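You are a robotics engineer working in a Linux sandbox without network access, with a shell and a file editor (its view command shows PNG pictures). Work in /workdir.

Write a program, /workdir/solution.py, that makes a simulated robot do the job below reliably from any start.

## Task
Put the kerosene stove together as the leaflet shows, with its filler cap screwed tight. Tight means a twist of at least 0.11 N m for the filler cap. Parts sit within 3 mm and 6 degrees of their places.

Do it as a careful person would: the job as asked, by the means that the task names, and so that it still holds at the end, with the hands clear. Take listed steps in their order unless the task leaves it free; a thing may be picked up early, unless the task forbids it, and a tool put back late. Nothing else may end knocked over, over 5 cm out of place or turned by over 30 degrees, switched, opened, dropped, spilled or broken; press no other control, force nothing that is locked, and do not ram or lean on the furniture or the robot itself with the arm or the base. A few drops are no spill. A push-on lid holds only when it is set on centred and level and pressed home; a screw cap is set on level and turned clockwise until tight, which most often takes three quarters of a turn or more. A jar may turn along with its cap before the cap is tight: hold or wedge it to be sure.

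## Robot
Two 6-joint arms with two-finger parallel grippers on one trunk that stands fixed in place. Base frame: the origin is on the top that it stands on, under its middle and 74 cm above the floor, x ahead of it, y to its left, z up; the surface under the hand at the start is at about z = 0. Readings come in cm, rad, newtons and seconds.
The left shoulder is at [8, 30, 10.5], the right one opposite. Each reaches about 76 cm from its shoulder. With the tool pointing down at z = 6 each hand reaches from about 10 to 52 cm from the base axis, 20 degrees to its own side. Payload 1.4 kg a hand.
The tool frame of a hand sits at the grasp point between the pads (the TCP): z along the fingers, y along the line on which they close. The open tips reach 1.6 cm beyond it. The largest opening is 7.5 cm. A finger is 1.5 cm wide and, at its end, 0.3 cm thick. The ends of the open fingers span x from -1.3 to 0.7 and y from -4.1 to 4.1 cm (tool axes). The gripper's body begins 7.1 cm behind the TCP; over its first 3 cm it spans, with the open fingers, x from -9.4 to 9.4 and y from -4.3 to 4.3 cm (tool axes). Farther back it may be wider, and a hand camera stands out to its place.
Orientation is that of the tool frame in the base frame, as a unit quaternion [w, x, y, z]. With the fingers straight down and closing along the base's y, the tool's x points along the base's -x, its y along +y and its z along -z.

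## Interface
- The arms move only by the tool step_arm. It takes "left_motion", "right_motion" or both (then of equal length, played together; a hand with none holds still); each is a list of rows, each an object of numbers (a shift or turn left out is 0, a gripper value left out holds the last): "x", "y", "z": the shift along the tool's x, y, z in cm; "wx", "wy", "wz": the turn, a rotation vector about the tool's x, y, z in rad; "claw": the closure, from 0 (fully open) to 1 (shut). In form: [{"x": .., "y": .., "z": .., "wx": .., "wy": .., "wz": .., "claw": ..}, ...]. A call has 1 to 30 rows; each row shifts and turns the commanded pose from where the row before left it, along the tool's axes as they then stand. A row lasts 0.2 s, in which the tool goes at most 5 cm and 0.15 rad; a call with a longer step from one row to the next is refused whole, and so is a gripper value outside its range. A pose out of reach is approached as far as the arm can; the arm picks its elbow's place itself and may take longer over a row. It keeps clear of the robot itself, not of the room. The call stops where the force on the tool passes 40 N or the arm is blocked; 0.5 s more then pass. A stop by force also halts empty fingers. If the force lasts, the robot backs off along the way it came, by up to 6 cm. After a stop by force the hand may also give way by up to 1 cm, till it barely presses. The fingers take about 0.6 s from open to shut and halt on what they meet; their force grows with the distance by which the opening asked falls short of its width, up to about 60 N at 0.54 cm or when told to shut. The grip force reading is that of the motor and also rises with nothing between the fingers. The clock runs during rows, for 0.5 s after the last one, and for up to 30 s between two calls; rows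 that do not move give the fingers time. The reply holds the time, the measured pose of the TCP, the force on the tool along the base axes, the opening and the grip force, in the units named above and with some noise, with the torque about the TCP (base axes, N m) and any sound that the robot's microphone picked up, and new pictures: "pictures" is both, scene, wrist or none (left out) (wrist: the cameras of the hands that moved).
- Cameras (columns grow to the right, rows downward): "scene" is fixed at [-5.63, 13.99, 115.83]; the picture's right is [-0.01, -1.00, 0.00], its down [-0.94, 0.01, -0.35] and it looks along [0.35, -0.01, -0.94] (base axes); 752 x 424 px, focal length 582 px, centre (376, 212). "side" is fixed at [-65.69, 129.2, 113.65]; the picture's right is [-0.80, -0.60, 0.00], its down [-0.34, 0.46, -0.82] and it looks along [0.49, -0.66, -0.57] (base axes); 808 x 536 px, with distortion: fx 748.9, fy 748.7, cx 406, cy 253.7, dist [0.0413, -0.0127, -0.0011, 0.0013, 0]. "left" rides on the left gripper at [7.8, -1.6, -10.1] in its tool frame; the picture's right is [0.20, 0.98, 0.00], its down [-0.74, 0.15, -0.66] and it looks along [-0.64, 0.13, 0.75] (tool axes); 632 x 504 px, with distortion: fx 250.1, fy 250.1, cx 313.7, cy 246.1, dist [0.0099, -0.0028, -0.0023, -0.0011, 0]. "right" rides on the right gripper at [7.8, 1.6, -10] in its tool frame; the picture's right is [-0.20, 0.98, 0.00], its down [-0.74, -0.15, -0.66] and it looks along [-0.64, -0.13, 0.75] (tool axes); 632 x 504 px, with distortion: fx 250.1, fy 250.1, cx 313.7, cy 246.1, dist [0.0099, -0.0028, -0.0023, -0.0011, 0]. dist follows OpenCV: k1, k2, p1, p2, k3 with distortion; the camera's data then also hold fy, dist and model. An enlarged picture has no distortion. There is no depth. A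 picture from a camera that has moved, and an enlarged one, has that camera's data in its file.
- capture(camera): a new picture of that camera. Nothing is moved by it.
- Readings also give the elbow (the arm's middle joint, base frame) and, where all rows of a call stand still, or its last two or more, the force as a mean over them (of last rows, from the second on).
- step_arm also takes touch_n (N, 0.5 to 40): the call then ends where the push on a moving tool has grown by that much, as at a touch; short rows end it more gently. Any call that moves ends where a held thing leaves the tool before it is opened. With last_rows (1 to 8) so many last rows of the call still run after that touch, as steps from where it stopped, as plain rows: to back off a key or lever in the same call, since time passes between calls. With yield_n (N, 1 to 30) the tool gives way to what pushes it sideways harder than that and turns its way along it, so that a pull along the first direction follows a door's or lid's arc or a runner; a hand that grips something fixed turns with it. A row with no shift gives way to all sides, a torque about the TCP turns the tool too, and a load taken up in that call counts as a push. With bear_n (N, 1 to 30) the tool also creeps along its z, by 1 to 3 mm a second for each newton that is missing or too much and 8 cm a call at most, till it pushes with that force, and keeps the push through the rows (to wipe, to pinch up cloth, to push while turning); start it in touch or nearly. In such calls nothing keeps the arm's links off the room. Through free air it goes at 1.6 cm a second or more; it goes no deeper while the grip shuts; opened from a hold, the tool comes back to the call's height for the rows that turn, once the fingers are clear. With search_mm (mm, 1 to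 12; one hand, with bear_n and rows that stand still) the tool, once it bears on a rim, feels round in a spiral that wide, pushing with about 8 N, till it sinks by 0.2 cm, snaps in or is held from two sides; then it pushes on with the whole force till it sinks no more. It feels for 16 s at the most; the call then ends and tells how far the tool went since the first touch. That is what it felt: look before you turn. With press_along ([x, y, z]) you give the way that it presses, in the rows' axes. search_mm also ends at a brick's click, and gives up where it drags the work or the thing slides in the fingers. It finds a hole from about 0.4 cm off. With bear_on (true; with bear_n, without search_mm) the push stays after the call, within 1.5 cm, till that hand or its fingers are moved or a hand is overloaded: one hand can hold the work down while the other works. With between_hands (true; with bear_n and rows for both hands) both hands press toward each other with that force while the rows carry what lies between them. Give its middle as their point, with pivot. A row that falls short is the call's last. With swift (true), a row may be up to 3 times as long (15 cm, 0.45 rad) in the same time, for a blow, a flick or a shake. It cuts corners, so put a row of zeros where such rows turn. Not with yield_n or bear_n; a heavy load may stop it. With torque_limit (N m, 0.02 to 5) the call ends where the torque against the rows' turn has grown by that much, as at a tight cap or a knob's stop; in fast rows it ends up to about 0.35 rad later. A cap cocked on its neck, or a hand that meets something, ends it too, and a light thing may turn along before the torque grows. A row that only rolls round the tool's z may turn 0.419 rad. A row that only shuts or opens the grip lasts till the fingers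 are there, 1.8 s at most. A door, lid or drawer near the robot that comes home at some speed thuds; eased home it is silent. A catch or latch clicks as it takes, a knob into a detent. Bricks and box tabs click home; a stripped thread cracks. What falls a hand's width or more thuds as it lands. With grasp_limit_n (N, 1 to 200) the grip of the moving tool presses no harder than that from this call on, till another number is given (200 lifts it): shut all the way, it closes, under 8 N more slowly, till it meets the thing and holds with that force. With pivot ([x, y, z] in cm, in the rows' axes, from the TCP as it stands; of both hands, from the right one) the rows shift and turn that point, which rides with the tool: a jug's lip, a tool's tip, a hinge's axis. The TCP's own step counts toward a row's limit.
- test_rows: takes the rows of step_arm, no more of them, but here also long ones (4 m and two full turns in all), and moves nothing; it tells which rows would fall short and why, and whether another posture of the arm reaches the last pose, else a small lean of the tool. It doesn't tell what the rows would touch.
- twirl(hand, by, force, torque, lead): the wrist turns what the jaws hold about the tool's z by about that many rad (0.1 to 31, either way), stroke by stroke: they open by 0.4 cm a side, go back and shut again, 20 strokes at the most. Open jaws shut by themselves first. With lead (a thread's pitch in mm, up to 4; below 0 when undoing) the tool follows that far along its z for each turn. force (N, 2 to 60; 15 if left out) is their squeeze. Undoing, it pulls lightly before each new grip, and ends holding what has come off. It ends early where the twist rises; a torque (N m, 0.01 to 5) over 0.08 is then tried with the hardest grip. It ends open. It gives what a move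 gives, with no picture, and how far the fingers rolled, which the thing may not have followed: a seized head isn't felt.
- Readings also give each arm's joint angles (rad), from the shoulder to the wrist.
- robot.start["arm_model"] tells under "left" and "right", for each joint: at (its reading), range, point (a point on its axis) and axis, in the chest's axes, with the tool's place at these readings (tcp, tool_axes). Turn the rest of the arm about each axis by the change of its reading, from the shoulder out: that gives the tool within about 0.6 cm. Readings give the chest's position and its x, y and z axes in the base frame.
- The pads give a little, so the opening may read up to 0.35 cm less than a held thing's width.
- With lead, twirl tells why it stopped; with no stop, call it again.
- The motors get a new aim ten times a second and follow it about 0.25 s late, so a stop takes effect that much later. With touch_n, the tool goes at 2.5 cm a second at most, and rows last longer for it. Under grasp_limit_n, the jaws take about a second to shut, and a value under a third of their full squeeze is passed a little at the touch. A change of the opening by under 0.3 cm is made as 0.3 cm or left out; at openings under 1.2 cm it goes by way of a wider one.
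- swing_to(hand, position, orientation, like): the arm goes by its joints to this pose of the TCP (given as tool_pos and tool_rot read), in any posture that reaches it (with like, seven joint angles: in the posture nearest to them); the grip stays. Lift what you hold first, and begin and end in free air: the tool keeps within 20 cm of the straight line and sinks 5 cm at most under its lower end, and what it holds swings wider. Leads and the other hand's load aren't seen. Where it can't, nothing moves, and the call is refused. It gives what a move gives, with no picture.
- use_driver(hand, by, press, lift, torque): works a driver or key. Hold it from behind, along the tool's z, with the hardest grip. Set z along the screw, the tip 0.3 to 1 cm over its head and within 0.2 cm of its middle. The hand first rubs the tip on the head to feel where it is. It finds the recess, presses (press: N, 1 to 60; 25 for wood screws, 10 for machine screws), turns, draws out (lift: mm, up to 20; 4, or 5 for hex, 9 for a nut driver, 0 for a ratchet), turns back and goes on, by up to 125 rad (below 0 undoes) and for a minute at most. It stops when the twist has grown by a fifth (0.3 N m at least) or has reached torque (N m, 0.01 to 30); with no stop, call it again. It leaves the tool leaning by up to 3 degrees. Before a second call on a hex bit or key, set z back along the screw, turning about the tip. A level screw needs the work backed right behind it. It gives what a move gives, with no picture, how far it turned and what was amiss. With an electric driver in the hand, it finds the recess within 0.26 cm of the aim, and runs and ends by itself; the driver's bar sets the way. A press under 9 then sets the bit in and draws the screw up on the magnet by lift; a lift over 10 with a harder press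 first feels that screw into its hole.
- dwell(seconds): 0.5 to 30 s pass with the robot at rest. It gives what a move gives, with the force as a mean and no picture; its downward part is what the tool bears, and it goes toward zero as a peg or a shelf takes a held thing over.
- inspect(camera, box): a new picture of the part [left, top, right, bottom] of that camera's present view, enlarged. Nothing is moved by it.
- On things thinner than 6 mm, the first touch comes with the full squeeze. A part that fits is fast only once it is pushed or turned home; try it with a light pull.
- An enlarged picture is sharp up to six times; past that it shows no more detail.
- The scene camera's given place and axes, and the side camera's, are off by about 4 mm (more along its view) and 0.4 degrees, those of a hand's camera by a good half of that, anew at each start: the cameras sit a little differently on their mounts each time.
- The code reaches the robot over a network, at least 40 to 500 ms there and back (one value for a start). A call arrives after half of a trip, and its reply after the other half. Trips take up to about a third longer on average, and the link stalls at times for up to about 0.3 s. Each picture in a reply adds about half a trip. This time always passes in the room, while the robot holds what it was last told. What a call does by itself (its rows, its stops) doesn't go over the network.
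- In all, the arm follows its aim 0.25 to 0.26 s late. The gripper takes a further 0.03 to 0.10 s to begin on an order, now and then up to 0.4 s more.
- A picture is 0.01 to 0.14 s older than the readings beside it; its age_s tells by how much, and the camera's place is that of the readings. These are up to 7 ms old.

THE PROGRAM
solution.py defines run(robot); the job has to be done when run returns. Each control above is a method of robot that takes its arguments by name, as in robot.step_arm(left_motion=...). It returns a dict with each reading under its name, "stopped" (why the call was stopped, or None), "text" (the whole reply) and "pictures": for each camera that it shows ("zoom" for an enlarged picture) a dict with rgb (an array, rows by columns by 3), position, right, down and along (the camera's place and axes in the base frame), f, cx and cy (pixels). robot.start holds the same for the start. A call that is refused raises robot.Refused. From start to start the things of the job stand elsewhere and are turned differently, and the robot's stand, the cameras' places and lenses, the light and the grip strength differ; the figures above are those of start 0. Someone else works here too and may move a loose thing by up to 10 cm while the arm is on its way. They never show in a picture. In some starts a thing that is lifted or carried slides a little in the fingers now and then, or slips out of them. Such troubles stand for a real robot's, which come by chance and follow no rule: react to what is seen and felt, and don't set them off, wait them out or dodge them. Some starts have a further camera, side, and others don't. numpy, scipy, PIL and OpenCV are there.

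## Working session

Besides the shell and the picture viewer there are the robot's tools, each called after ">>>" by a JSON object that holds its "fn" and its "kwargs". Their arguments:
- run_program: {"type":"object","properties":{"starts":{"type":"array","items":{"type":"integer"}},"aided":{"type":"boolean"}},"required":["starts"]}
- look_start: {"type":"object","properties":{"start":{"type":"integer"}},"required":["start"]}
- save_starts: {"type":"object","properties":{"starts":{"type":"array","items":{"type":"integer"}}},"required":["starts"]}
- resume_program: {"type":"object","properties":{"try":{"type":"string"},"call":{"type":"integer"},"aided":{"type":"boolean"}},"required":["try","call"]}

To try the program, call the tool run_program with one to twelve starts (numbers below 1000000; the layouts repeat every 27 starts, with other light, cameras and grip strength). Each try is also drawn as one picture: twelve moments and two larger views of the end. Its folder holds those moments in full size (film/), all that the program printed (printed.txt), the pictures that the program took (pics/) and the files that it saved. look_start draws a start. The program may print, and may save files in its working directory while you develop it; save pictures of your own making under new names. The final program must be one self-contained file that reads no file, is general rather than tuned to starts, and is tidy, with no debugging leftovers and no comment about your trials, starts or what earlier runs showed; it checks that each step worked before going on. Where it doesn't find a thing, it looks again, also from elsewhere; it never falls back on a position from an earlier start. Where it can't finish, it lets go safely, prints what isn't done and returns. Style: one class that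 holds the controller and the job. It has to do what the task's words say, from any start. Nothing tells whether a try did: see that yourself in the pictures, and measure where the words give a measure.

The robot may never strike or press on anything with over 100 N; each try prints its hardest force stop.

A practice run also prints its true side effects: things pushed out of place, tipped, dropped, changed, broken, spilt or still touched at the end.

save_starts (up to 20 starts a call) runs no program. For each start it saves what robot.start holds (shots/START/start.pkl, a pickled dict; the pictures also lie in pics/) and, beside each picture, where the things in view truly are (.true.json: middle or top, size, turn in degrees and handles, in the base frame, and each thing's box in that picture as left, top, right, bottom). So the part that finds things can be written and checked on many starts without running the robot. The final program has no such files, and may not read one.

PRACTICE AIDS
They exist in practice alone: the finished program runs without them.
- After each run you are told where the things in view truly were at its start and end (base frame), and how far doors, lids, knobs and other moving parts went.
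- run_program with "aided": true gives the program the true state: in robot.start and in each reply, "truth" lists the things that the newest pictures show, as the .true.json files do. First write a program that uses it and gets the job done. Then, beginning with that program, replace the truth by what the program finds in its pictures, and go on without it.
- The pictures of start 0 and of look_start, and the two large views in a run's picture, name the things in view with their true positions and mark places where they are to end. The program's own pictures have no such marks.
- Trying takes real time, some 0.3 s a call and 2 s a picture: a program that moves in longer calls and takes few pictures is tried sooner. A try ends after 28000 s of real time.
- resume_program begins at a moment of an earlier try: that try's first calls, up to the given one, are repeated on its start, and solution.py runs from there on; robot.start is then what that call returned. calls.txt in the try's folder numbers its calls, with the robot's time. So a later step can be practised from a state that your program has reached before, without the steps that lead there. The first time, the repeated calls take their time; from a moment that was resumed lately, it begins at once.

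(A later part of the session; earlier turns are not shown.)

```bash
cd /workdir/w && cat src/c_motion.py src/d_plan.py
```

```text
    # ------------------------------------------------------------ moving

    def order(self, control, **arguments):
        """Calls a control that moves the robot and takes in the readings."""
        try:
            self.reply = getattr(self.robot, control)(**arguments)
        except self.robot.Refused as refusal:
            raise Trouble(f"a move was refused: {refusal}") from None
        for arm in self.arms:
            joints = np.round(read_joints(self.reply, arm.side) / ENCODER_STEP) * ENCODER_STEP
            steps = np.diff(np.vstack([arm.joints, arm.way + joints - arm.way[-1]]), axis=0)
            for step in steps:
                arm.play = np.clip(arm.play - step / JOINT_PLAY, -1, 1)
            travel = abs(steps).sum(0)
            kept = np.exp(-travel - 0.3 * travel.max())
            self.state[arm.drift] *= kept
            self.spread[arm.drift] *= kept[:, None]
            self.spread[:, arm.drift] *= kept
            self.spread[arm.drift, arm.drift] += np.diag(ARM_DRIFT ** 2 * (1 - kept ** 2) + (travel > 0) * ENCODER_STEP ** 2 / 12)
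            arm.joints, arm.way, arm.opening = joints, joints[None], self.reply[arm.side + "_grip_width"]
            arm.body.shape = arm_shape(arm.stand, joints)
        stopped = self.reply["stopped"] or ("out of reach" in self.reply["text"] and "out of reach")
        if stopped:
            for arm in self.arms:
                arm.command, arm.in_step = arm.joints, False
            raise Stopped(stopped)

    def swing(self, arm, joints):
        """Goes to a posture by an absolute order, after which the commanded pose is known."""
        pose = tool_pose(arm.stand, joints)
        self.order("swing_to", hand=arm.side, position=pose[:3, 3].tolist(), like=self.reply[arm.side + "_joint angles"],
                   orientation=np.roll(Rotation.from_matrix(pose[:3, :3]).as_quat(), 1).tolist())
        arm.command, arm.in_step = joints, True

    def droop(self, arm, joints):
        """How far the soft joints give way under the weight of the held part."""
        middle = tool_pose(arm.stand, joints) @ self.pose(arm.held, arm.hand) @ shift(z=0.4 * arm.held.shape.height)
        rising = (adjoint(shift(*-middle[:3, 3])) @ joint_screws(arm.stand, joints))[5]
        return JOINT_GIVE * WEIGHTS[arm.held.kind] * rising

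    def move(self, arm, stretches, pace=0.85, opening=None, free=True, bearing=True, **options):
        """Follows lists of postures, given as joint readings, and slows down at the end of each list.

        Each command leads its joint by what friction holds it back and, if the hand bears a part, by its droop.
        Moves in free air improve that lead.
        """
        way = arm.joints[None]
        for postures in stretches:
            way = np.vstack([way, paced(arm.stand, np.vstack([way[-1], postures]), pace)[1:]])
        steps, lag = np.diff(way, axis=0), arm.friction * joint_lag(way[-1])
        lead = np.clip(arm.command - arm.joints - arm.bias - arm.droop, -1.2 * lag, 1.2 * lag)
        span = abs(steps).sum(0)
        arm.bias = arm.bias * np.exp(-0.3 * span.max())
        rows = []
        for step, joints in zip(steps, way[1:]):
            lead = lead + np.minimum(abs(step) / 0.001, 1) * (np.sign(step) * lag - lead)
            arm.droop = self.droop(arm, joints) if arm.held and bearing else np.zeros(6)
            command = joints + arm.bias + lead + arm.droop
            rows += rows_between(tool_pose(arm.stand, arm.command), tool_pose(arm.stand, command))
            arm.command = command
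        if opening is not None:
            rows[0]["claw"] = 1 - opening / FULL_OPENING
        parts = np.array_split(rows, (len(rows) + 29) // 30)
        for part, stretch in zip(parts, np.array_split(np.vstack([way, way[-1]]), len(parts))):
            arm.way = stretch
            self.order("step_arm", **{arm.side + "_motion": list(part)}, **options)
        miss = way[-1] - arm.joints
        if free and abs(miss).max() > 0.06:
            arm.in_step = False
            raise Trouble(f"the {arm.side} arm fell short")
        if free:
            miss = np.clip(miss, -0.015, 0.015) * (span > 0.002)
            arm.bias = np.clip(arm.bias + 0.5 * miss, -0.035, 0.035)
            arm.friction = np.clip(arm.friction + 0.15 * miss * np.sign(lead) / lag, 0.4, 2)

    def unfold(self, arm):
        """From the starting posture up, back and aside, clear of the scene camera's view."""
        tucked = np.r_[arm.joints[0], TUCKED[1:]]
        self.move(arm, [[arm.joints + (0, -0.3, -0.1, 0, 0, 0), tucked, np.r_[PARKED[arm.side][0], TUCKED[1:]]]], free=False)
        self.swing(arm, PARKED[arm.side])

    def posture(self, arm, tools):
        """The true joint angles for true tool poses."""
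        return solve_joints(self.pose(arm.foot), tools)

    def offsets(self, arm):
        """Roughly, what the true joints differ from their readings."""
        return self.joint_errors(arm, MID_POSTURE, np.zeros(6)) @ self.state

    def readings_for(self, arm, postures):
        """The joint readings at which the arm, going by these true postures, has them."""
        if np.isnan(postures).any():
            raise Trouble(f"a place is out of the {arm.side} arm's reach")
        play, last, offsets, readings = arm.play, self.true_joints(arm), self.offsets(arm), []
        for joints in postures:
            play = np.where(abs(joints - last) > 2e-4, np.sign(last - joints), play)
            readings.append(joints - self.joint_errors(arm, joints - offsets, play) @ self.state)
            last = joints
        return np.clip(readings, JOINT_LOW + 0.02, JOINT_HIGH - 0.02)

    def travel(self, arm, goal, opening=None):
        """Goes to a true posture by a free way, and meanwhile sets the opening."""
        if not arm.in_step:
            with suppress(Trouble):
                self.swing(arm, arm.joints + arm.bias + arm.droop)
        stops = self.route(arm, goal, max(arm.opening, opening or 0))
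        self.move(arm, self.readings_for(arm, stops)[:, None], opening=opening)

    def park(self, arm):
        if not self.is_parked(arm):
            self.travel(arm, PARKED[arm.side] + self.offsets(arm))

    def glide(self, arm, goals, pace=0.4, **options):
        """Takes the hand along straight lines to these true poses."""
        start, postures = self.pose(arm.hand), []
        for goal in goals:
            step = to_step(inverse(start) @ goal)
            count = int(length(step[3:]) + 10 * length(step[:3])) + 1
            postures += [self.posture(arm, start @ to_pose(step * (k + 1) / count)) for k in range(count)]
            start = goal
        self.move(arm, [self.readings_for(arm, postures)], pace, **options)

    def lift(self, arm, height):
        self.glide(arm, [shift(z=height) @ self.pose(arm.hand)], free=False)

    def miss(self, thing, goal):
        """The turn and shift, in base axes, that would bring a thing to a goal pose."""
        pose = self.pose(thing)
        return np.r_[to_step(goal @ inverse(pose))[:3], goal[:3, 3] - pose[:3, 3]]

    def nudge(self, arm, thing, goal, slack, pace=0.3, **options):
        """A small move of the hand or what it holds.  A joint that moves stops a little amiss, so few are used."""
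        joints = self.true_joints(arm)
        slopes = adjoint(shift(*-self.pose(thing)[:3, 3])) @ joint_screws(self.pose(arm.foot), joints) / np.array(slack)[:, None]
        wanted = self.miss(thing, goal) / slack
        best = np.inf, None
        for used in list(product((0, 1), repeat=6))[1:]:
            part = slopes * used
            change = np.linalg.solve(part.T @ part + np.eye(6) * 300, part.T @ wanted)
            cost = ((wanted - part @ change) ** 2).sum() + ((part * JOINT_SCATTER) ** 2).sum() + 300 * change @ change
            best = min(best, (cost, change), key=lambda one: one[0])
        self.move(arm, [self.readings_for(arm, [joints + best[1]])], pace, **options)

    def settle(self, arm, thing, goal, slack):
        """Nudges the hand or what it holds until it is at a goal pose within the slack."""
        for _ in range(6):
            self.note("  miss", self.miss(thing, goal) * 10)
            if abs(self.miss(thing, goal) / slack).max() < 1:
                return
            self.nudge(arm, thing, goal, slack)

    def set_fingers(self, arm, opening):
        self.order("step_arm", **{arm.side + "_motion": [{"claw": 1 - min(opening / FULL_OPENING, 1)}]})

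    # ------------------------------------------------------------ planning

    def clearance(self, balls, ignored=()):
        """For each row of balls, how far it keeps from the table and from the things on it; 3 at most."""
        flat = balls.reshape(-1, 4)
        gaps = np.minimum(flat[:, 2] - flat[:, 3] + 0.2, 3)
        for thing in self.solid_things():
            if thing not in ignored:
                pose = self.pose(thing)
                hull = apply(pose, thing.shape.hull)
                near = np.flatnonzero(flat[:, 2] - flat[:, 3] < hull[:, 2].max() + 3)
                for axis in (0, 1):
                    beyond = abs(flat[near, axis] - (hull[:, axis].max() + hull[:, axis].min()) / 2) - flat[near, 3]
                    near = near[beyond < np.ptp(hull[:, axis]) / 2 + 3]
                if len(near):
                    distance = distance_to(thing.shape, apply(inverse(pose), flat[near, :3]))
                    gaps[near] = np.minimum(gaps[near], distance - flat[near, 3])
        return gaps.reshape(balls.shape[:-1]).min(-1)

    def gaps(self, arm, postures, in_hand, ignored):
        """For each true posture, how far an arm and what is in its hand keep from everything."""
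        return np.minimum(self.clearance(arm_balls(self.pose(arm.foot), postures, in_hand), ignored),
                          body_gap(arm.stand, postures - self.offsets(arm), in_hand) - 0.85)

    def free_height(self, thing, pose):
        """How far a thing has to be lifted from a pose to be clear of all around it and free to go sideways."""
        ignored, balls = self.family(thing) + [arm.body for arm in self.arms], shape_balls(thing.shape, 2.0)
        aside = np.array([np.eye(4)] + [shift(*polar(far, k * np.pi / 2)) for far in (1.7, 3.4) for k in range(4)])
        for height in np.arange(1.5, 16, 1.0):
            gaps = self.clearance(moved_balls(aside @ shift(z=height) @ pose, balls), ignored)
            if gaps[0] > 1.25 and gaps[1:].reshape(2, 4).min(0).max() > 0.9:
                break
        return height

    def strain(self, arm, tools, heights, opening, ignored=()):
        """How awkward each tool pose is, also when raised by these heights; infinite where it cannot be had."""
        joints = np.array([self.posture(arm, shift(z=height) @ tools) for height in heights])
        room = joint_room(joints - self.offsets(arm)).min(0)
        fit = np.flatnonzero(room > 0.025)
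        costs = np.full(len(tools), np.inf)
        if len(fit):
            joints = joints[:, fit]
            reach = wrist_reach(joints).min(0)
            gap = self.gaps(arm, joints, hand_balls(opening), [*ignored] + [other.body for other in self.arms]).min(0)
            cost = (0.04 / room[fit] + 0.6 * joints[0, :, 4] ** 2 + 0.3 / (joints[0, :, 2] - 0.3)
                    + 4 / np.maximum(reach - 4, 1) + 0.02 * reach + 2.5 * np.exp(-np.maximum(gap, 0) / 0.3)
                    + 8 * ((room[fit] < 0.06) | (gap < 0.08) | (reach < 7)))
            cost += sum(3 * np.exp(-length(joints[0] - shunned) ** 2 / 0.3) for shunned in arm.shunned)
            costs[fit] = np.where((gap > -0.15) & (reach > 6), cost, np.inf)
        return costs

    def blindness(self, arm, tools, point, ignored):
        """For each tool pose, whether a point is hidden from the hand's camera or beyond its picture."""
        cameras = tools @ self.pose(arm.camera, arm.hand)
        eyes, ahead = cameras[:, :3, 3], apply(inverse(cameras), point[None])[:, 0]
        hidden = ahead[:, 1] < -0.9 * ahead[:, 2]
        for thing in self.solid_things():
            if thing not in ignored and thing.kind != "arm" and length(self.pose(thing)[:2, 3] - point[:2]) < 25:
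                local = inverse(self.pose(thing))
                hidden |= hidden_by(thing.shape, apply(local, np.tile(point, (len(tools), 1))), apply(local, eyes))
        return hidden

    def viewpoint(self, arm, point, steep, eyes=(), ignored=()):
        """A posture from which a free hand's camera sees a point well, so steeply, and otherwise than from these places."""
        stand, other = self.pose(arm.foot), self.other(arm)
        pan = np.arctan2(*(point - stand[:3, 3])[1::-1])
        postures = self.random.uniform((pan - 1.2, -1.2, 0.7, -0.6, -1.2, -1.8), (pan + 1.2, 1.0, 2.6, 1.4, 1.2, 1.8), (40000, 6))
        cameras = tool_pose(stand, postures) @ self.pose(arm.camera, arm.hand)
        x, y, z = apply(inverse(cameras), point[None])[:, 0].T
        fit = (abs(x) < 0.7 * z) & (abs(y + 0.55 * z) < 0.2 * z) & (wrist_reach(postures) > 9) & (joint_room(postures) > 0.15)
        postures, rays = postures[fit], cameras[fit, :3, 3] - point
        far = length(rays)
        rays /= far[:, None]
        costs = 0.06 * abs(far - 25) + 6 * (rays[:, 2] - steep) ** 2 + 0.3 * length(postures - self.true_joints(arm))
        costs += sum(4 * np.exp(6 * (rays @ (eye - point) / length(eye - point) - 1)) for eye in eyes)
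        balls = arm_balls(self.pose(other.foot), self.true_joints(other), hand_balls(other.opening)) - (*point, 0)
        along = np.clip(rays @ balls[:, :3].T, 0, far[:, None])[..., None] * rays[:, None]
        costs += 6 * ((length(along - balls[:, :3]) - balls[:, 3]).min(1) < 0.6)
        costs += 6 * self.blindness(arm, tool_pose(stand, postures), point, ignored)
        for batch in np.array_split(costs.argsort(), len(costs) // 200 + 1):
            clear = batch[self.gaps(arm, postures[batch], hand_balls(arm.opening), [arm.body]) > 2.2] if len(batch) else ()
            if len(clear):
                return postures[clear[0]]
        raise Trouble(f"the {arm.side} hand finds no place to look from")

    def taking(self, arm, thing, pose, grips):
        """For each grip, the cost of taking a thing from a pose, by the grip's skews and yaws."""
        lift = self.free_height(thing, pose)
        costs = []
        for grip in grips:
            tools = (pose @ turn(2, grip.yaws) @ grip.pose @ grip.skews[:, None]).reshape(-1, 4, 4)
            heights = 0, lift / 2, max(lift, self.rise(thing, grip))
            costs.append(self.strain(arm, tools, heights, grip.opening, [thing]).reshape(grip.costs.shape) + grip.costs)
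        return costs

    def setting(self, arm, thing, seat, grips):
        """For each grip, the cost of setting a thing into a seat at each of the grip's yaws."""
        pose = self.pose(seat.parent) @ seat.pose
        lift = self.free_height(thing, pose)
        mouth = apply(pose, (0, 0, seat.depth + 0.3))
        costs = []
        for grip in grips:
            tools = pose @ turn(2, grip.yaws) @ grip.pose
            cost = self.strain(arm, tools, (0, lift / 2, max(lift, self.rise(thing, grip))), grip.release, [thing])
            if thing.shape.radius < 2.5 and np.isfinite(cost).any():
                cost += 2 * self.blindness(arm, shift(z=seat.depth) @ tools, mouth, [thing])
            if thing is self.cap and seat.parent:
                stroke = np.cumprod([np.roll(cost, k) < 8 for k in range(1, 9)], 0).sum(0)
                cost += np.where(stroke > 1, 8 / np.maximum(stroke, 1) + 2 * grip.tilt, np.inf)
            costs.append(cost)
        return costs

    def rise(self, thing, grip):
        """How far the hand has to be raised from a grip for the fingers to be well above the thing."""
        return thing.shape.height - grip.pose[2, 3] + 3.5

    def starts(self, things, pose=None):
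        """The ways to get hold of one of the things, where it is or at the given pose."""
        for arm in self.arms:
            if arm.held and pose is None:
                yaws = np.arange(0, 6.28, SYMMETRY.get(arm.held.kind, np.radians(15)))
                grip = Record(**{**vars(arm.grip), "pose": self.pose(arm.hand, arm.held), "yaws": yaws})
                return [Record(arm=arm, thing=arm.held, grips=[grip], costs=[np.where(yaws > 0, np.inf, 0)[None]])]
        starts = []
        for arm, thing in product(self.arms, things):
            at = self.pose(thing) if pose is None else pose
            grips = LYING_GRIPS[thing.kind] if thing.kind in LYING and at[2, 2] < 0.5 else GRIPS[thing.kind]
            starts.append(Record(arm=arm, thing=thing, grips=grips, costs=self.taking(arm, thing, at, grips)))
        return [start for start in starts if min(costs.min() for costs in start.costs) < np.inf]

    def pairing(self, start, seat, known):
        """The easiest way from a start to a seat; the costs of setting are kept in known."""
        arm, thing, best = start.arm, start.thing, Record(cost=np.inf)
        if (arm, seat, start.grips[0]) not in known:
            known[arm, seat, start.grips[0]] = self.setting(arm, thing, seat, start.grips)
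        for grip, picks, places in zip(start.grips, start.costs, known[arm, seat, start.grips[0]]):
            turns = grip.yaws - grip.yaws[:, None]
            costs = picks[..., None] + places + 0.7 * self.is_parked(arm)
            if thing.kind in SYMMETRY:
                costs[:, np.cos(2 * np.pi * turns / SYMMETRY[thing.kind]) < 0.999] = np.inf
            skew, i, j = np.unravel_index(costs.argmin(), costs.shape)
            if costs.min() < best.cost:
                best = Record(cost=costs.min(), arm=arm, thing=thing, seat=seat, grip=grip, skew=grip.skews[skew],
                              hold=turn(2, grip.yaws[i]) @ grip.pose, target=seat.pose @ turn(2, turns[i, j]))
        return best

    def easiest(self, starts, seats, known):
        return min([Record(cost=np.inf)] + [self.pairing(start, seat, known) for start, seat in product(starts, seats)],
                   key=lambda job: job.cost)

    def spots(self, things):
        """Seats where one of the things can be put down for a new grip, the most promising first: the rack, then the free table."""
        thing = things[0]
        yield from self.free_holes(thing)
        room = self.free_room(things if len(things) == 1 else ())[::10, ::10] - thing.shape.radius - 0.5 * thing.shape.height * thing.last.any()
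        places = np.dstack(np.meshgrid(MAP_X[::10], MAP_Y[::10]))[room > 2]
        reaches = np.array([abs(length(places - arm.stand[:2, 3]) - 30) for arm in self.arms])
        awkward = 0.5 * reaches.max(0) + 0.5 * reaches.min(0) - np.minimum(room[room > 2], 7)
        for _ in range(min(len(places), 30)):
            place = places[awkward.argmin()]
            awkward += 8 * np.exp(-length(places - place) ** 2 / 40)
            for yaw in np.arange(0, SYMMETRY.get(thing.kind, 0.1) - 0.01, np.pi / 3):
                yield Record(parent=None, pose=planar(*place, yaw), depth=0.0)
            for yaw in np.arange(8) * np.pi / 4 if thing.kind in LYING and thing.last.any() else ():
                yield Record(parent=None, pose=planar(*place, yaw) @ LYING[thing.kind], depth=0.0)

    def plan(self, things, seats):
        """The next job that brings one of the things to one of the seats, or else to a spot on the way there.

        Things and seats are paired so that all goes easily, and the seats at the far side are filled first.
        """
        def rank(job):
            foot, middle = job.arm.stand[:2, 3], self.pose(job.seat.parent)
            depth = length((middle @ job.seat.pose)[:2, 3] - foot) - length(middle[:2, 3] - foot)
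            return job.cost - 0.15 * depth + 0.06 * length(self.pose(job.thing)[:2, 3] - foot)

        held = [arm.held for arm in self.arms if arm.held]
        things = held or things
        starts, known = self.starts(things), {}
        jobs = [[self.easiest([start for start in starts if start.thing is thing], [seat], known) for seat in seats]
                for thing in things]
        pairs = zip(*linear_sum_assignment([[min(job.cost, 20) for job in row] for row in jobs]))
        direct = [jobs[i][j] for i, j in pairs if jobs[i][j].cost < np.inf]
        best = min(direct, key=rank) if direct and not (held and held[0].failures > 1) else Record(cost=np.inf)
        if best.cost < 10:
            return best
        for count, spot in enumerate(self.spots(things)):
            job = self.easiest(starts, [spot], known)
            if job.cost < best.cost:
                onward = self.easiest(self.starts([job.thing], self.pose(spot.parent) @ spot.pose), seats, known).cost
                wobbly = spot.pose[2, 2] > 0.5 and job.thing.kind not in SOUGHT
                job.cost += min(onward, 40 if held else np.inf) + (2 if spot.parent else 16 if wobbly else 4)
                best = min(best, job, key=lambda one: one.cost)
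            if count > 8 and best.cost < 20 + count / 4:
                break
        if best.cost < np.inf:
            return best
        raise Trouble(f"no way to take the {things[0].kind} to its place")

    def is_parked(self, arm):
        return abs(arm.joints - PARKED[arm.side]).max() < 0.1

    def route(self, arm, goal, opening):
        """Postures, as true joint angles, by which the arm gets to a goal posture without touching anything."""
        if np.isnan(goal).any():
            raise Trouble(f"a place is out of the {arm.side} arm's reach")
        stand, ends = self.pose(arm.foot), np.array([self.true_joints(arm), goal])
        in_hand, ignored, random = hand_balls(opening), [arm.body], np.random.default_rng(len(arm.shunned))
        if arm.held:
            in_hand = np.vstack([in_hand, moved_balls(self.pose(arm.held, arm.hand), shape_balls(arm.held.shape))])
            ignored.append(arm.held)
        end_gaps = self.gaps(arm, ends, in_hand, ignored)

        def is_clear(postures, margin):
            away = length(tool_pose(stand, postures)[:, None, :3, 3] - tool_pose(stand, ends)[:, :3, 3])
            needed = np.minimum((end_gaps - 0.3 + margin * away / 18).min(1), margin)
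            return (self.gaps(arm, postures, in_hand, ignored) > needed) & (wrist_reach(postures) > 5)

        def escape(posture):
            """Short steps up and out of a tight place."""
            for stride in np.geomspace(0.035, 0.15, 12):
                tried = np.clip(posture + random.normal(0, stride, (40, 6)), JOINT_LOW + 0.1, JOINT_HIGH - 0.1)
                merit = (np.minimum(self.gaps(arm, tried, in_hand, ignored), 2) + 0.3 * tool_pose(stand, tried)[:, 2, 3]
                         + 0.5 * np.minimum(wrist_reach(tried), 9))
                posture = tried[merit.argmax()]
                yield posture

        usual = [raised(stand, end, height) for end in ends for height in (2, 4, 7, 11, 15, 20, 26)]
        usual += [np.r_[end[0], TUCKED[1:4], other[4:]] for end in ends for other in ends]
        between = ends[0] + random.random((60, 1)) * (ends[1] - ends[0]) + random.normal(0, 0.3, (60, 6))
        more = np.clip(between - (0, 0.3, 0.2, 0, 0, 0), JOINT_LOW + 0.12, JOINT_HIGH - 0.12)
        for margin in (1.8, 1.8, 1.3, 0.9):
            way = shortest_way(np.vstack([ends, usual, more]), lambda postures: is_clear(postures, margin))
            if way is not None:
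                return way
            more = [*escape(ends[0]), *escape(ends[1])]
        raise Trouble(f"no free way for the {arm.side} arm")
```

```bash
cd /workdir/w && cat t54.py rs.py; ls /tmp/*.pkl; ls ../runs | tail -14; cat t21.py; cat t23.py; cat dbg.py
```

```text
from dbg import *
d=pickle.load(open('/tmp/rs_017_start47_405.pkl','rb')); b=d['b']
t=[x for x in b.legs if x.seat is None][0]; seat=b.free_seats(t)[0]; P=b.pose(seat.parent)@seat.pose; print(P[:3,3], 'lift',b.free_height(t,P), [b.offsets(a).round(2) for a in b.arms])
for arm in b.arms:
  for tips in (7.5,9,10.6,11.8,12.4):
    for g in make_grips('leg',tips,1.4,3.0,tilts=np.arange(.3,1.31,.1)):
        T=P@turn(2,g.yaws)@g.pose; hs=(0,2.25,max(4.5,b.rise(t,g)))
        q=np.array([b.posture(arm,shift(z=h)@T) for h in hs]); room=np.nan_to_num(joint_room(q-b.offsets(arm)),nan=-9).min(0); k=np.flatnonzero(room>.0)
        if len(k):
            gap=b.gaps(arm,q[:,k],hand_balls(g.release),[t]+[x.body for x in b.arms]).min(0); m=np.minimum(gap,room[k]*10); i=m.argmax()
            if m[i]>-.3: print(arm.side,tips,'%.1f yaw %.0f room %.2f gap %.2f'%(g.tilt,np.degrees(g.yaws[k[i]]),room[k[i]],gap[i]),q[:,k[i]].round(2)[[0,2]].tolist())
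"""rs.py RUN N : replays RUN with its own code until call N has returned (and been processed) and pickles the builder and job"""
import sys,importlib.util,pickle,io,contextlib
sys.path.insert(0,'/workdir/w')
run,n=sys.argv[1],int(sys.argv[2])
spec=importlib.util.spec_from_file_location('stove',f'/workdir/runs/{run}/stove_used.py'); stove=importlib.util.module_from_spec(spec); sys.modules['stove']=stove; spec.loader.exec_module(stove)
from px import *
b=stove.StoveBuilder(Replay(run,n+1))
b.finish=lambda: None
with contextlib.redirect_stdout(io.StringIO()):
    try: b.build()
    except End as e: tb=sys.exc_info()[2]; print(e)
F={}
while tb: F[tb.tb_frame.f_code.co_name]=tb.tb_frame.f_locals; tb=tb.tb_next
print(list(F), b.robot.n)
del b.finish; start=b.robot.start; b.robot=None
pickle.dump(dict(b=b,job=F.get('mount',{}).get('job'),start=start,n=n),open(f'/tmp/rs_{run}_{n}.pkl','wb'))
/tmp/rs_014_start14_475.pkl
/tmp/rs_014_start2_91.pkl
/tmp/rs_017_start13_367.pkl
/tmp/rs_017_start26_526.pkl
/tmp/rs_017_start27_367.pkl
/tmp/rs_017_start47_405.pkl
015_start14
016_start2
017_start13
017_start16
017_start2
017_start26
017_start27
017_start28
017_start30
017_start34
017_start47
017_start5
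017_start52
017_start6
from dbg import *
def load_layout(s):
    b=pickle.load(open(f'/workdir/w/lay/{s}.pkl','rb'))
    for a in b.arms: a.joints=PARKED[a.side].copy(); a.body.shape=arm_shape(a.stand,a.joints)
    return b
def parked(b,x): x.joints=PARKED[x.side].copy(); x.body.shape=arm_shape(x.stand,x.joints)
if __name__=='__main__':
  for s in map(int,sys.argv[1:]):
    b=load_layout(s); t0=time.time(); out=[]; tr=0
    for things,seats in b.steps:
        things=list(things); seats=list(seats); o=things[0].kind[:4]+':'; n=0
        while things:
            n+=1
            try:
                if n>12: raise Trouble('loop')
                p=b.plan(things,seats)
                o+=' %s%.0f(%.1f)%s'%(p.arm.side[0],p.cost,p.grip.tilt,'' if p.seat in seats else '>' if p.seat.parent is None else '>R')+('s' if abs(p.skew-np.eye(4)).max()>.01 else ''); a=p.arm; t1=time.time()
                for x in b.arms:
                    if x is not a: parked(b,x)
                try:
                    P=b.pose(p.thing); q=b.posture(a,shift(z=b.rise(p.thing,p.grip))@P@p.hold@p.skew); b.route(a,q,p.grip.opening)
                    a.joints=b.posture(a,shift(z=b.free_height(p.thing,P)+.3)@P@p.hold@p.skew); a.joints=a.joints-(b.true_joints(a)-a.joints)
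                    b.put(p.thing,a.hand,inverse(p.hold)); a.held=p.thing
                    T=b.pose(p.seat.parent)@p.target
                    b.route(a,raised(b.pose(a.foot),b.posture(a,shift(z=p.seat.depth+1.5)@T@p.hold),max(0,b.free_height(p.thing,T)-p.seat.depth-1.5)),p.grip.width)
                except Trouble as e: o+='NOWAY'+('h' if a.held else 'e')
                T=b.pose(p.seat.parent)@p.target; a.held=None; a.joints=b.posture(a,shift(z=b.rise(p.thing,p.grip))@T@p.hold); tr+=time.time()-t1
            except Trouble:
                p=Record(thing=things[0],seat=seats[0],target=seats[0].pose); o+=' NONE'
            b.put(p.thing,p.seat.parent,p.target)
            if p.seat in seats: things.remove(p.thing); seats.remove(p.seat)
        out.append(o)
    print(s,'%.0fs/%.0fs'%(time.time()-t0,tr),' '.join(out),flush=True)
from sim import *
from t21 import load_layout
for s in map(int,sys.argv[1:]):
    b=load_layout(s); b.robot=F=Fake(b,pickle.load(open(f'../shots/{s}/start.pkl','rb'))); b.reply=F.r()
    for a in b.arms: a.command=a.joints.copy(); a.way=a.joints[None]; a.calibrated=False
    b.see=lambda *a,**k: True; b.see_fingers=lambda *a: None; b.survey=lambda: None; b.has_gone=lambda *a: False; b.see_around=lambda *a: [1]; b.unfold=lambda a: None
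    tk=b.take
    def take(job): F.width=job.grip.width; tk(job)
    b.take=take; b.note=lambda *a: print(*a) if a[0] in('=====','stroke','TROUBLE','UNDONE') else None
    b.build()
import sys,pickle,time,cv2,numpy as np,json
sys.path.insert(0,'/workdir/w')
from mont import mont
np.set_printoptions(precision=3,suppress=True,linewidth=200)
import stove as S
from stove import *
def overlay(b,view,things,k=1,im=None,col=(0,0,255)):
    if im is None: im=cv2.resize(np.ascontiguousarray(view.rgb[...,::-1]),None,fx=k,fy=k,interpolation=cv2.INTER_CUBIC if k>1 else cv2.INTER_AREA)
    for t in things:
        P,_,_=b.edges_in_view(view,t)
        for u in project(view,apply(b.pose(t,view.camera),P)): cv2.circle(im,(int(((u[0]+.5)*k-.5)*8),int(((u[1]+.5)*k-.5)*8)),5,col,-1,cv2.LINE_AA,3)
    return im

from px import *
class R8:
    def __init__(s,L): s.start=L[0][2]; s.q=[r for n,k,r in L if k.get('camera')=='scene']
    def capture(s,**k): return s.q.pop(0)
    inspect=capture
import glob,os
def survey_builder(s):
    """builder with arms parked and the scene view of layout s"""
    runs=sorted((f for f in glob.glob("/workdir/runs/0[1-9]*_start*/calls.pkl") if int(f.split("start")[1].split("/")[0])%27==s and os.path.exists(f[:-9]+"stove_used.py") and f.split("/")[3][:3] not in ("015","016")),reverse=True) or sorted(glob.glob(f"/workdir/runs/*_start{s}/calls.pkl"))
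    if runs:
        run=runs[0].split('/')[-2]; L=calls(run); i=[n for n,c in enumerate(L) if c[0]=='capture' and c[1]['camera']=='scene'][0]
        L=[(c[0],c[1],fill(run,n,c[2])) for n,c in enumerate(L[:i+10]) if n==0 or n>=i]; q=PARKED
    else:
        L=pickle.load(open(f'/workdir/runs/008_start{s}/log.pkl','rb')); q={h:np.array([0,-1.1,1,-.3,0,0]) for h in PARKED}
    b=StoveBuilder(R8(L))
    for a in b.arms: a.body.shape=arm_shape(a.stand,q[a.side])
    v=b.scene_view()
    return b,v
def topmap(b,v):
    im=edge_map(v,b.pose(b.scene),0)[1][...,::-1].copy(); im[b.table==0]//=2
    for t in b.solid_things():
        if t.kind not in ('arm','trunk'):
            P=apply(b.pose(t),t.shape.points); e=b.pose(b.scene)[:3,3]; P=e+(P-e)*(e[2]/(e[2]-P[:,2:]))
            for u in (P[:,:2]-(MAP_X[0],MAP_Y[0]))/MAP_STEP: cv2.circle(im,(int(u[0]),int(u[1])),1,(0,0,255),-1)
    return np.ascontiguousarray(im.transpose(1,0,2)[::-1,::-1])
```

```bash
cd /workdir/w && sed -n 1,330p src/a_base.py
```

```text
"""Puts the kerosene stove together with two arms.

Every thing on the table is a known shape.  Its outline is matched to the edges in the
pictures, and one Kalman filter holds the poses of all things together with the errors
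of the arms and cameras.  Lengths are in cm, angles in rad, poses are 4x4 matrices.
"""
from contextlib import suppress
from itertools import product

import cv2
import numpy as np
from scipy.optimize import linear_sum_assignment
from scipy.sparse.csgraph import dijkstra
from scipy.spatial.transform import Rotation

cv2.setNumThreads(1)


class Record:
    """A bundle of named values."""

    def __init__(self, **values):
        self.__dict__.update(values)


# ---------------------------------------------------------------- poses

def turn(axis, angle):
    """Turn about x, y or z (0, 1, 2); an array of angles gives an array of poses."""
    angle = np.asarray(angle, float)
    out = np.zeros(angle.shape + (4, 4))
    a, b = (axis + 1) % 3, (axis + 2) % 3
    out[..., axis, axis] = out[..., 3, 3] = 1
    out[..., a, a] = out[..., b, b] = np.cos(angle)
    out[..., b, a] = np.sin(angle)
    out[..., a, b] = -np.sin(angle)
    return out


def shift(x=0.0, y=0.0, z=0.0):
    out = np.eye(4)
    out[:3, 3] = x, y, z
    return out


def planar(x, y, yaw=0.0, z=0.0):
    return shift(x, y, z) @ turn(2, yaw)


def inverse(pose):
    return np.linalg.inv(pose)


def to_pose(step):
    """Pose of a step given as rotation vector and shift."""
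    out = shift(*step[3:])
    out[:3, :3] = Rotation.from_rotvec(step[:3]).as_matrix()
    return out


def to_step(pose):
    return np.concatenate([Rotation.from_matrix(pose[..., :3, :3]).as_rotvec(), pose[..., :3, 3]], -1)


def apply(pose, points):
    return np.asarray(points, float) @ np.swapaxes(pose[..., :3, :3], -1, -2) + (
        pose[..., None, :3, 3] if pose.ndim > 2 else pose[:3, 3])


def adjoint(pose):
    """Carries a small step from the pose's own axes into those it is given in."""
    out = np.zeros((6, 6))
    out[:3, :3] = out[3:, 3:] = pose[:3, :3]
    out[3:, :3] = np.cross(pose[:3, 3], pose[:3, :3].T).T
    return out


def lean(pose):
    """Angle between a pose's z axis and the vertical."""
    return np.arccos(np.clip(pose[..., 2, 2], -1, 1))


def polar(radius, angle):
    return radius * np.cos(angle), radius * np.sin(angle)


def length(vectors):
    return np.linalg.norm(vectors, axis=-1)


# ---------------------------------------------------------------- the arms

SHOULDER = {"left": (6.0, 30.0, 10.5), "right": (6.0, -30.0, 10.5)}
SHOULDER_OFFSET, UPPER_ARM, FOREARM, ELBOW_BEND, WRIST = 2.0, 26.4, 25.224, 0.2402, 7.4
TOOL = (4.4, 0.0, 16.63)
JOINT_AXES = (2, 1, 1, 1, 0, 2)
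JOINT_LOW = np.array([-2.58, -1.536, 0.4, -1.536, -1.45, -2.059])
JOINT_HIGH = np.array([2.58, 2.059, 3.0, 1.536, 1.45, 2.059])
JOINT_GIVE = np.array([0.01, 0.01, 0.016, 0.083, 0.09, 0.12]) / 100
JOINT_SCATTER = np.array([0.002, 0.002, 0.002, 0.0015, 0.0012, 0.0015])
JOINT_PLAY = 0.003
ENCODER_STEP = np.radians(0.1)
TUCKED = np.array([0.0, -0.45, 1.45, 1.4, 0.0, 0.0])
PARKED = {"left": np.array([2.35, 0.1, 1.3, 1.2, 0.0, 0.0]), "right": np.array([-2.35, 0.1, 1.3, 1.2, 0.0, 0.0])}
FULL_OPENING = 7.5
ROW_SHIFT, ROW_TURN = 4.95, 0.148


def links(stand, joints):
    """Frames of the six links and of the tool of an arm on this stand, for one posture or an array of them."""
    q = np.moveaxis(np.asarray(joints, float), -1, 0)
    base = stand @ turn(2, q[0])
    upper = base @ shift(SHOULDER_OFFSET) @ turn(1, q[1])
    fore = upper @ shift(z=UPPER_ARM) @ turn(1, q[2] - ELBOW_BEND)
    pitch = fore @ shift(z=FOREARM) @ turn(1, q[3] + ELBOW_BEND)
    yaw = pitch @ shift(z=WRIST) @ turn(0, q[4])
    roll = yaw @ turn(2, q[5])
    return base, upper, fore, pitch, yaw, roll, roll @ shift(*TOOL)


def tool_pose(stand, joints):
    return links(stand, joints)[-1]


def joint_screws(stand, joints):
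    """The small step of the hand, in base axes, that each joint makes."""
    return np.stack([adjoint(frame)[:, axis] for frame, axis in zip(links(stand, joints), JOINT_AXES)], 1)


def solve_joints(stand, pose):
    """Joint angles for tool poses; not a number where a pose is too far away."""
    pose = inverse(stand) @ pose
    wrist = pose[..., :3, 3] - pose[..., :3, :3] @ TOOL
    pan = np.arctan2(wrist[..., 1], wrist[..., 0])
    local = turn(2, -pan) @ pose
    pitch = np.arctan2(local[..., 0, 2], local[..., 2, 2])
    pitch = (pitch + 1.5) % (2 * np.pi) - 1.5
    yaw = -np.arcsin(np.clip(local[..., 1, 2], -1, 1))
    rest = turn(0, -yaw) @ turn(1, -pitch) @ local
    out = length(wrist[..., :2]) - SHOULDER_OFFSET - WRIST * np.sin(pitch)
    up = wrist[..., 2] - WRIST * np.cos(pitch)
    cosine = (out ** 2 + up ** 2 - UPPER_ARM ** 2 - FOREARM ** 2) / (2 * UPPER_ARM * FOREARM)
    bend = np.arccos(np.where(abs(cosine) < 1, cosine, np.nan))
    upper = np.arctan2(out, up) - np.arctan2(FOREARM * np.sin(bend), UPPER_ARM + FOREARM * np.cos(bend))
    elbow = bend + ELBOW_BEND
    return np.stack([pan, upper, elbow, pitch - upper - elbow, yaw,
                     np.arctan2(rest[..., 1, 0], rest[..., 0, 0])], -1)


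def joint_room(joints):
    """Distance of postures from the nearest joint stop."""
    return np.nan_to_num(np.minimum(joints - JOINT_LOW, JOINT_HIGH - joints).min(-1), nan=-1.0)


def gravity_load(joints):
    """Rough share of the arm's weight on shoulder, elbow and wrist."""
    _, upper, fore, pitch, _, _, tool = links(np.eye(4), joints)
    ahead = [*polar(1, joints[0]), 0]
    shoulder, elbow, wrist = (frame[:3, 3] @ ahead for frame in (upper, fore, pitch))
    hand = apply(tool, (-3, 0, -13)) @ ahead
    return np.array([hand + 0.8 * wrist + 1.5 * elbow - 3.3 * shoulder,
                     hand + 0.6 * wrist - 1.6 * elbow, hand - wrist]) / 30


def joint_lag(joints):
    """How far friction holds each joint behind its command."""
    return np.array([0.0052, 0.0033 + 0.004 * abs(gravity_load(joints)[0]), 0.0095, 0.008, 0.006, 0.0065])


def read_tool(reply, side):
    pose = shift(*reply[side + "_tool_pos"])
    pose[:3, :3] = Rotation.from_quat(np.roll(reply[side + "_tool_rot"], -1)).as_matrix()
    return pose


def read_joints(reply, side):
    angles = reply[side + "_joint angles"]
    sign = -1 if side == "left" else 1
    return np.array([sign * angles[0], angles[1], angles[3], angles[4],
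                     sign * (angles[5] - np.pi / 2), sign * angles[6]])


def wrist_reach(joints):
    """Distance of the wrist from the axis of the arm's base; near zero, rows cannot steer the arm."""
    upper, fore, pitch = np.moveaxis(np.cumsum(joints[..., 1:4], -1), -1, 0)
    return SHOULDER_OFFSET + UPPER_ARM * np.sin(upper) + FOREARM * np.sin(fore - ELBOW_BEND) + WRIST * np.sin(pitch)


def raised(stand, joints, height):
    """A posture with the hand so much higher, and as little turned as the joints allow."""
    above = solve_joints(stand, shift(z=height) @ tool_pose(stand, joints))
    if np.isnan(above).any() or wrist_reach(above) < 6:
        above = joints - (0, height / 45, 0, 0, 0, 0)
    return np.clip(above, np.minimum(JOINT_LOW + 0.08, joints), np.maximum(JOINT_HIGH - 0.08, joints))


def densely(postures, step):
    return np.vstack([postures[:1]] + [np.linspace(a, b, int(abs(b - a).max() / step) + 2)[1:]
                                       for a, b in zip(postures, postures[1:])])


def shortest_way(stops, is_clear):
    """The postures that lead from the first of these to the second by clear legs, or None."""
    stops = stops[is_clear(stops) | (np.arange(len(stops)) < 2)]
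    lengths = length((stops[:, None] - stops) * (1.5, 1.5, 1.5, 1, 1, 0.6)) + 0.2
    checked = set()
    for _ in range(250):
        following = dijkstra(lengths, indices=1, return_predecessors=True)[1]
        if following[0] < 0:
            break
        way = [0]
        while way[-1] != 1:
            way.append(following[way[-1]])
        for leg in sorted(set(zip(way, way[1:])) - checked):
            if not is_clear(densely(stops[list(leg)], 0.025)).all():
                lengths[leg] = lengths[leg[::-1]] = np.inf
                break
            checked.add(leg)
        else:
            return stops[way[1:]]
    return None


def paced(stand, postures, pace):
    """Postures for successive rows along a way, starting and ending gently; pace 1 is the top speed."""
    dense = densely(postures, 0.03)
    poses = tool_pose(stand, dense)
    steps = to_step(inverse(poses[:-1]) @ poses[1:])
    effort = np.maximum(length(steps[:, :3]) / ROW_TURN, length(steps[:, 3:]) / ROW_SHIFT) / pace
    effort = np.cumsum(np.r_[0, np.maximum(effort, abs(np.diff(dense, axis=0)).max(1) / 0.3) + 1e-9])
    count = int(effort[-1] + 1 + min(effort[-1], 2))
    speeds = np.minimum(np.minimum(np.arange(1, count + 1) / 2, np.arange(count, 0, -1) / 3), 1)
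    reached = np.cumsum(np.r_[0, speeds]) / speeds.sum() * effort[-1]
    return np.stack([np.interp(reached, effort, joint) for joint in dense.T], 1)


def rows_between(start, end):
    """Rows of step_arm that take the commanded pose from one place to another."""
    step = to_step(inverse(start) @ end)
    count = int(max(length(step[:3]) / ROW_TURN, length(step[3:]) / ROW_SHIFT)) + 1
    poses = np.array([to_pose(step * k / count) for k in range(count + 1)])
    return [dict(zip(("wx", "wy", "wz", "x", "y", "z"), row.tolist())) for row in to_step(inverse(poses[:-1]) @ poses[1:])]


# ---------------------------------------------------------------- shapes

def make_shape(rings=(), lines=(), rods=(), solids=(), boxes=(), spacing=0.25):
    """A thing in its own axes.

    Edges: rings (x, y, r, z), lines (start, end), sides of rods (x, y, r, z0, z1).
    Matter: solids (x, y, inner r, outer r, z0, z1), boxes (pose, half sizes).
    """
    points, tangents = [np.zeros((0, 3))], [np.zeros((0, 3))]
    for x, y, radius, z in rings:
        angles = np.linspace(0, 2 * np.pi, int(np.clip(2 * np.pi * radius / spacing, 16, 72)), endpoint=False)
        points.append(np.c_[(*polar(radius, angles), 0 * angles)] + (x, y, z))
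        tangents.append(np.c_[(*polar(1, angles + np.pi / 2), 0 * angles)])
    for start, end in lines:
        on_line, along = sample_line(start, end, spacing)
        points.append(on_line)
        tangents.append(along)
    solids = np.array(solids, float).reshape(-1, 6)
    pieces = [np.vstack([np.c_[(*polar(outer, np.arange(12) * np.pi / 6), np.full(12, z))] + (x, y, 0)
                         for z in (z0, z1)]) for x, y, _, outer, z0, z1 in solids]
    pieces += [apply(pose, np.array(list(product((-1, 1), repeat=3))) * half) for pose, half in boxes]
    hull = np.vstack(pieces or points)
    return Record(points=np.vstack(points), tangents=np.vstack(tangents), rods=rods, solids=solids, boxes=boxes,
                  spacing=spacing, pieces=pieces, hull=hull, radius=length(hull[:, :2]).max(), height=hull[:, 2].max())


def sample_line(start, end, spacing):
    span = np.subtract(end, start, dtype=float)
    count = int(np.clip(length(span) / spacing, 2, 30))
    return start + (np.arange(count)[:, None] + 0.5) / count * span, np.tile(span / length(span), (count, 1))


def frame_lines(half_x, half_y, z, pose=np.eye(4)):
    corners = apply(pose, [(half_x * a, half_y * b, z) for a, b in ((-1, -1), (1, -1), (1, 1), (-1, 1))])
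    return list(zip(corners, np.roll(corners, 1, 0)))


def block_lines(half_x, half_y, z0, z1):
    posts = [((half_x * a, half_y * b, z0), (half_x * a, half_y * b, z1)) for a, b in product((-1, 1), repeat=2)]
    return frame_lines(half_x, half_y, z0) + frame_lines(half_x, half_y, z1) + posts


def block(half_x, half_y, z0, z1, pose=np.eye(4)):
    return pose @ shift(z=(z0 + z1) / 2), np.array([half_x, half_y, (z1 - z0) / 2])


def sleeve_shape(inner, outer, height):
    return make_shape(rings=[(0, 0, r, z) for r in (inner, outer) for z in (0, height)],
                      rods=[(0, 0, outer, 0, height)], solids=[(0, 0, inner, outer, 0, height)])


def rack_shape(half_x, half_y, height):
    return make_shape(lines=block_lines(half_x, half_y, 0, height), boxes=[block(half_x, half_y, 0, height)], spacing=0.5)


def finger_shape(opening):
    """The outline of the two fingers as the hand's camera sees it."""
    lines = []
    for side in (-1, 1):
        corners = [(x, side * (opening / 2 + y), z) for x, y, z in FINGER_OUTLINE]
        lines += list(zip(corners, corners[1:]))
    return make_shape(lines=lines)


FINGER_OUTLINE = ((-4.19, 0, -3.6), (-1.65, 0, 0.19), (-0.44, 0, 1.57), (0.58, 0, 1.6), (0.72, 0.23, 1.49),
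                  (0.86, 0.64, -1.39), (1.01, 1.73, -4.4))
FINGER_TIP = 1.6

TANK_TOP, BURNER_FLOOR, BURNER_TOP, NECK_TOP, SOCKET_TOP = 6.07, 8.58, 8.7, 10.4, 9.14
CAP_LOOSE, CAP_TIGHT = 10.05, 9.63
FILLER = (0.0, -10.13)
WICK_HOLES = [polar(4.26, np.radians(22.5 + 45 * k)) for k in range(8)]
SOCKETS = [polar(9.93, np.radians(90 + 120 * k)) for k in range(3)]
SLOTS = [turn(2, np.radians(30 + 120 * k)) @ shift(9.33) for k in range(3)]
WICK_RACK_HOLES = [(3.6 * (i - 1.5), 4.4 * (j - 0.5)) for j in range(2) for i in range(4)]
LEG_RACK_HOLES = [(4.0 * (i - 1), 0.0) for i in range(3)]
RACK_FLOOR = 0.82
LEAFLET_BOARD = shift(z=0.5) @ turn(1, -np.radians(60)) @ shift(14.8)

SHAPES = {
    "tank": make_shape(
        rings=[(0, 0, 12, 6.07), (0, 0, 8.04, 6.07), (0, 0, 8.04, 8.7), (0, 0, 7.05, 9.41), (0, 0, 7.33, 8.7),
               (0, 0, 5.22, 9.38), (0, 0, 5.49, 8.7), (0, 0, 2.18, 9.64), (0, 0, 2.42, 8.7),
               (*FILLER, 0.78, NECK_TOP), (*FILLER, 1.38, 9.33)]
        + [(*at, 0.65, 8.62) for at in WICK_HOLES]
        + [(*at, r, z) for at in SOCKETS for r, z in ((1.13, SOCKET_TOP), (0.72, 9.05))],
```

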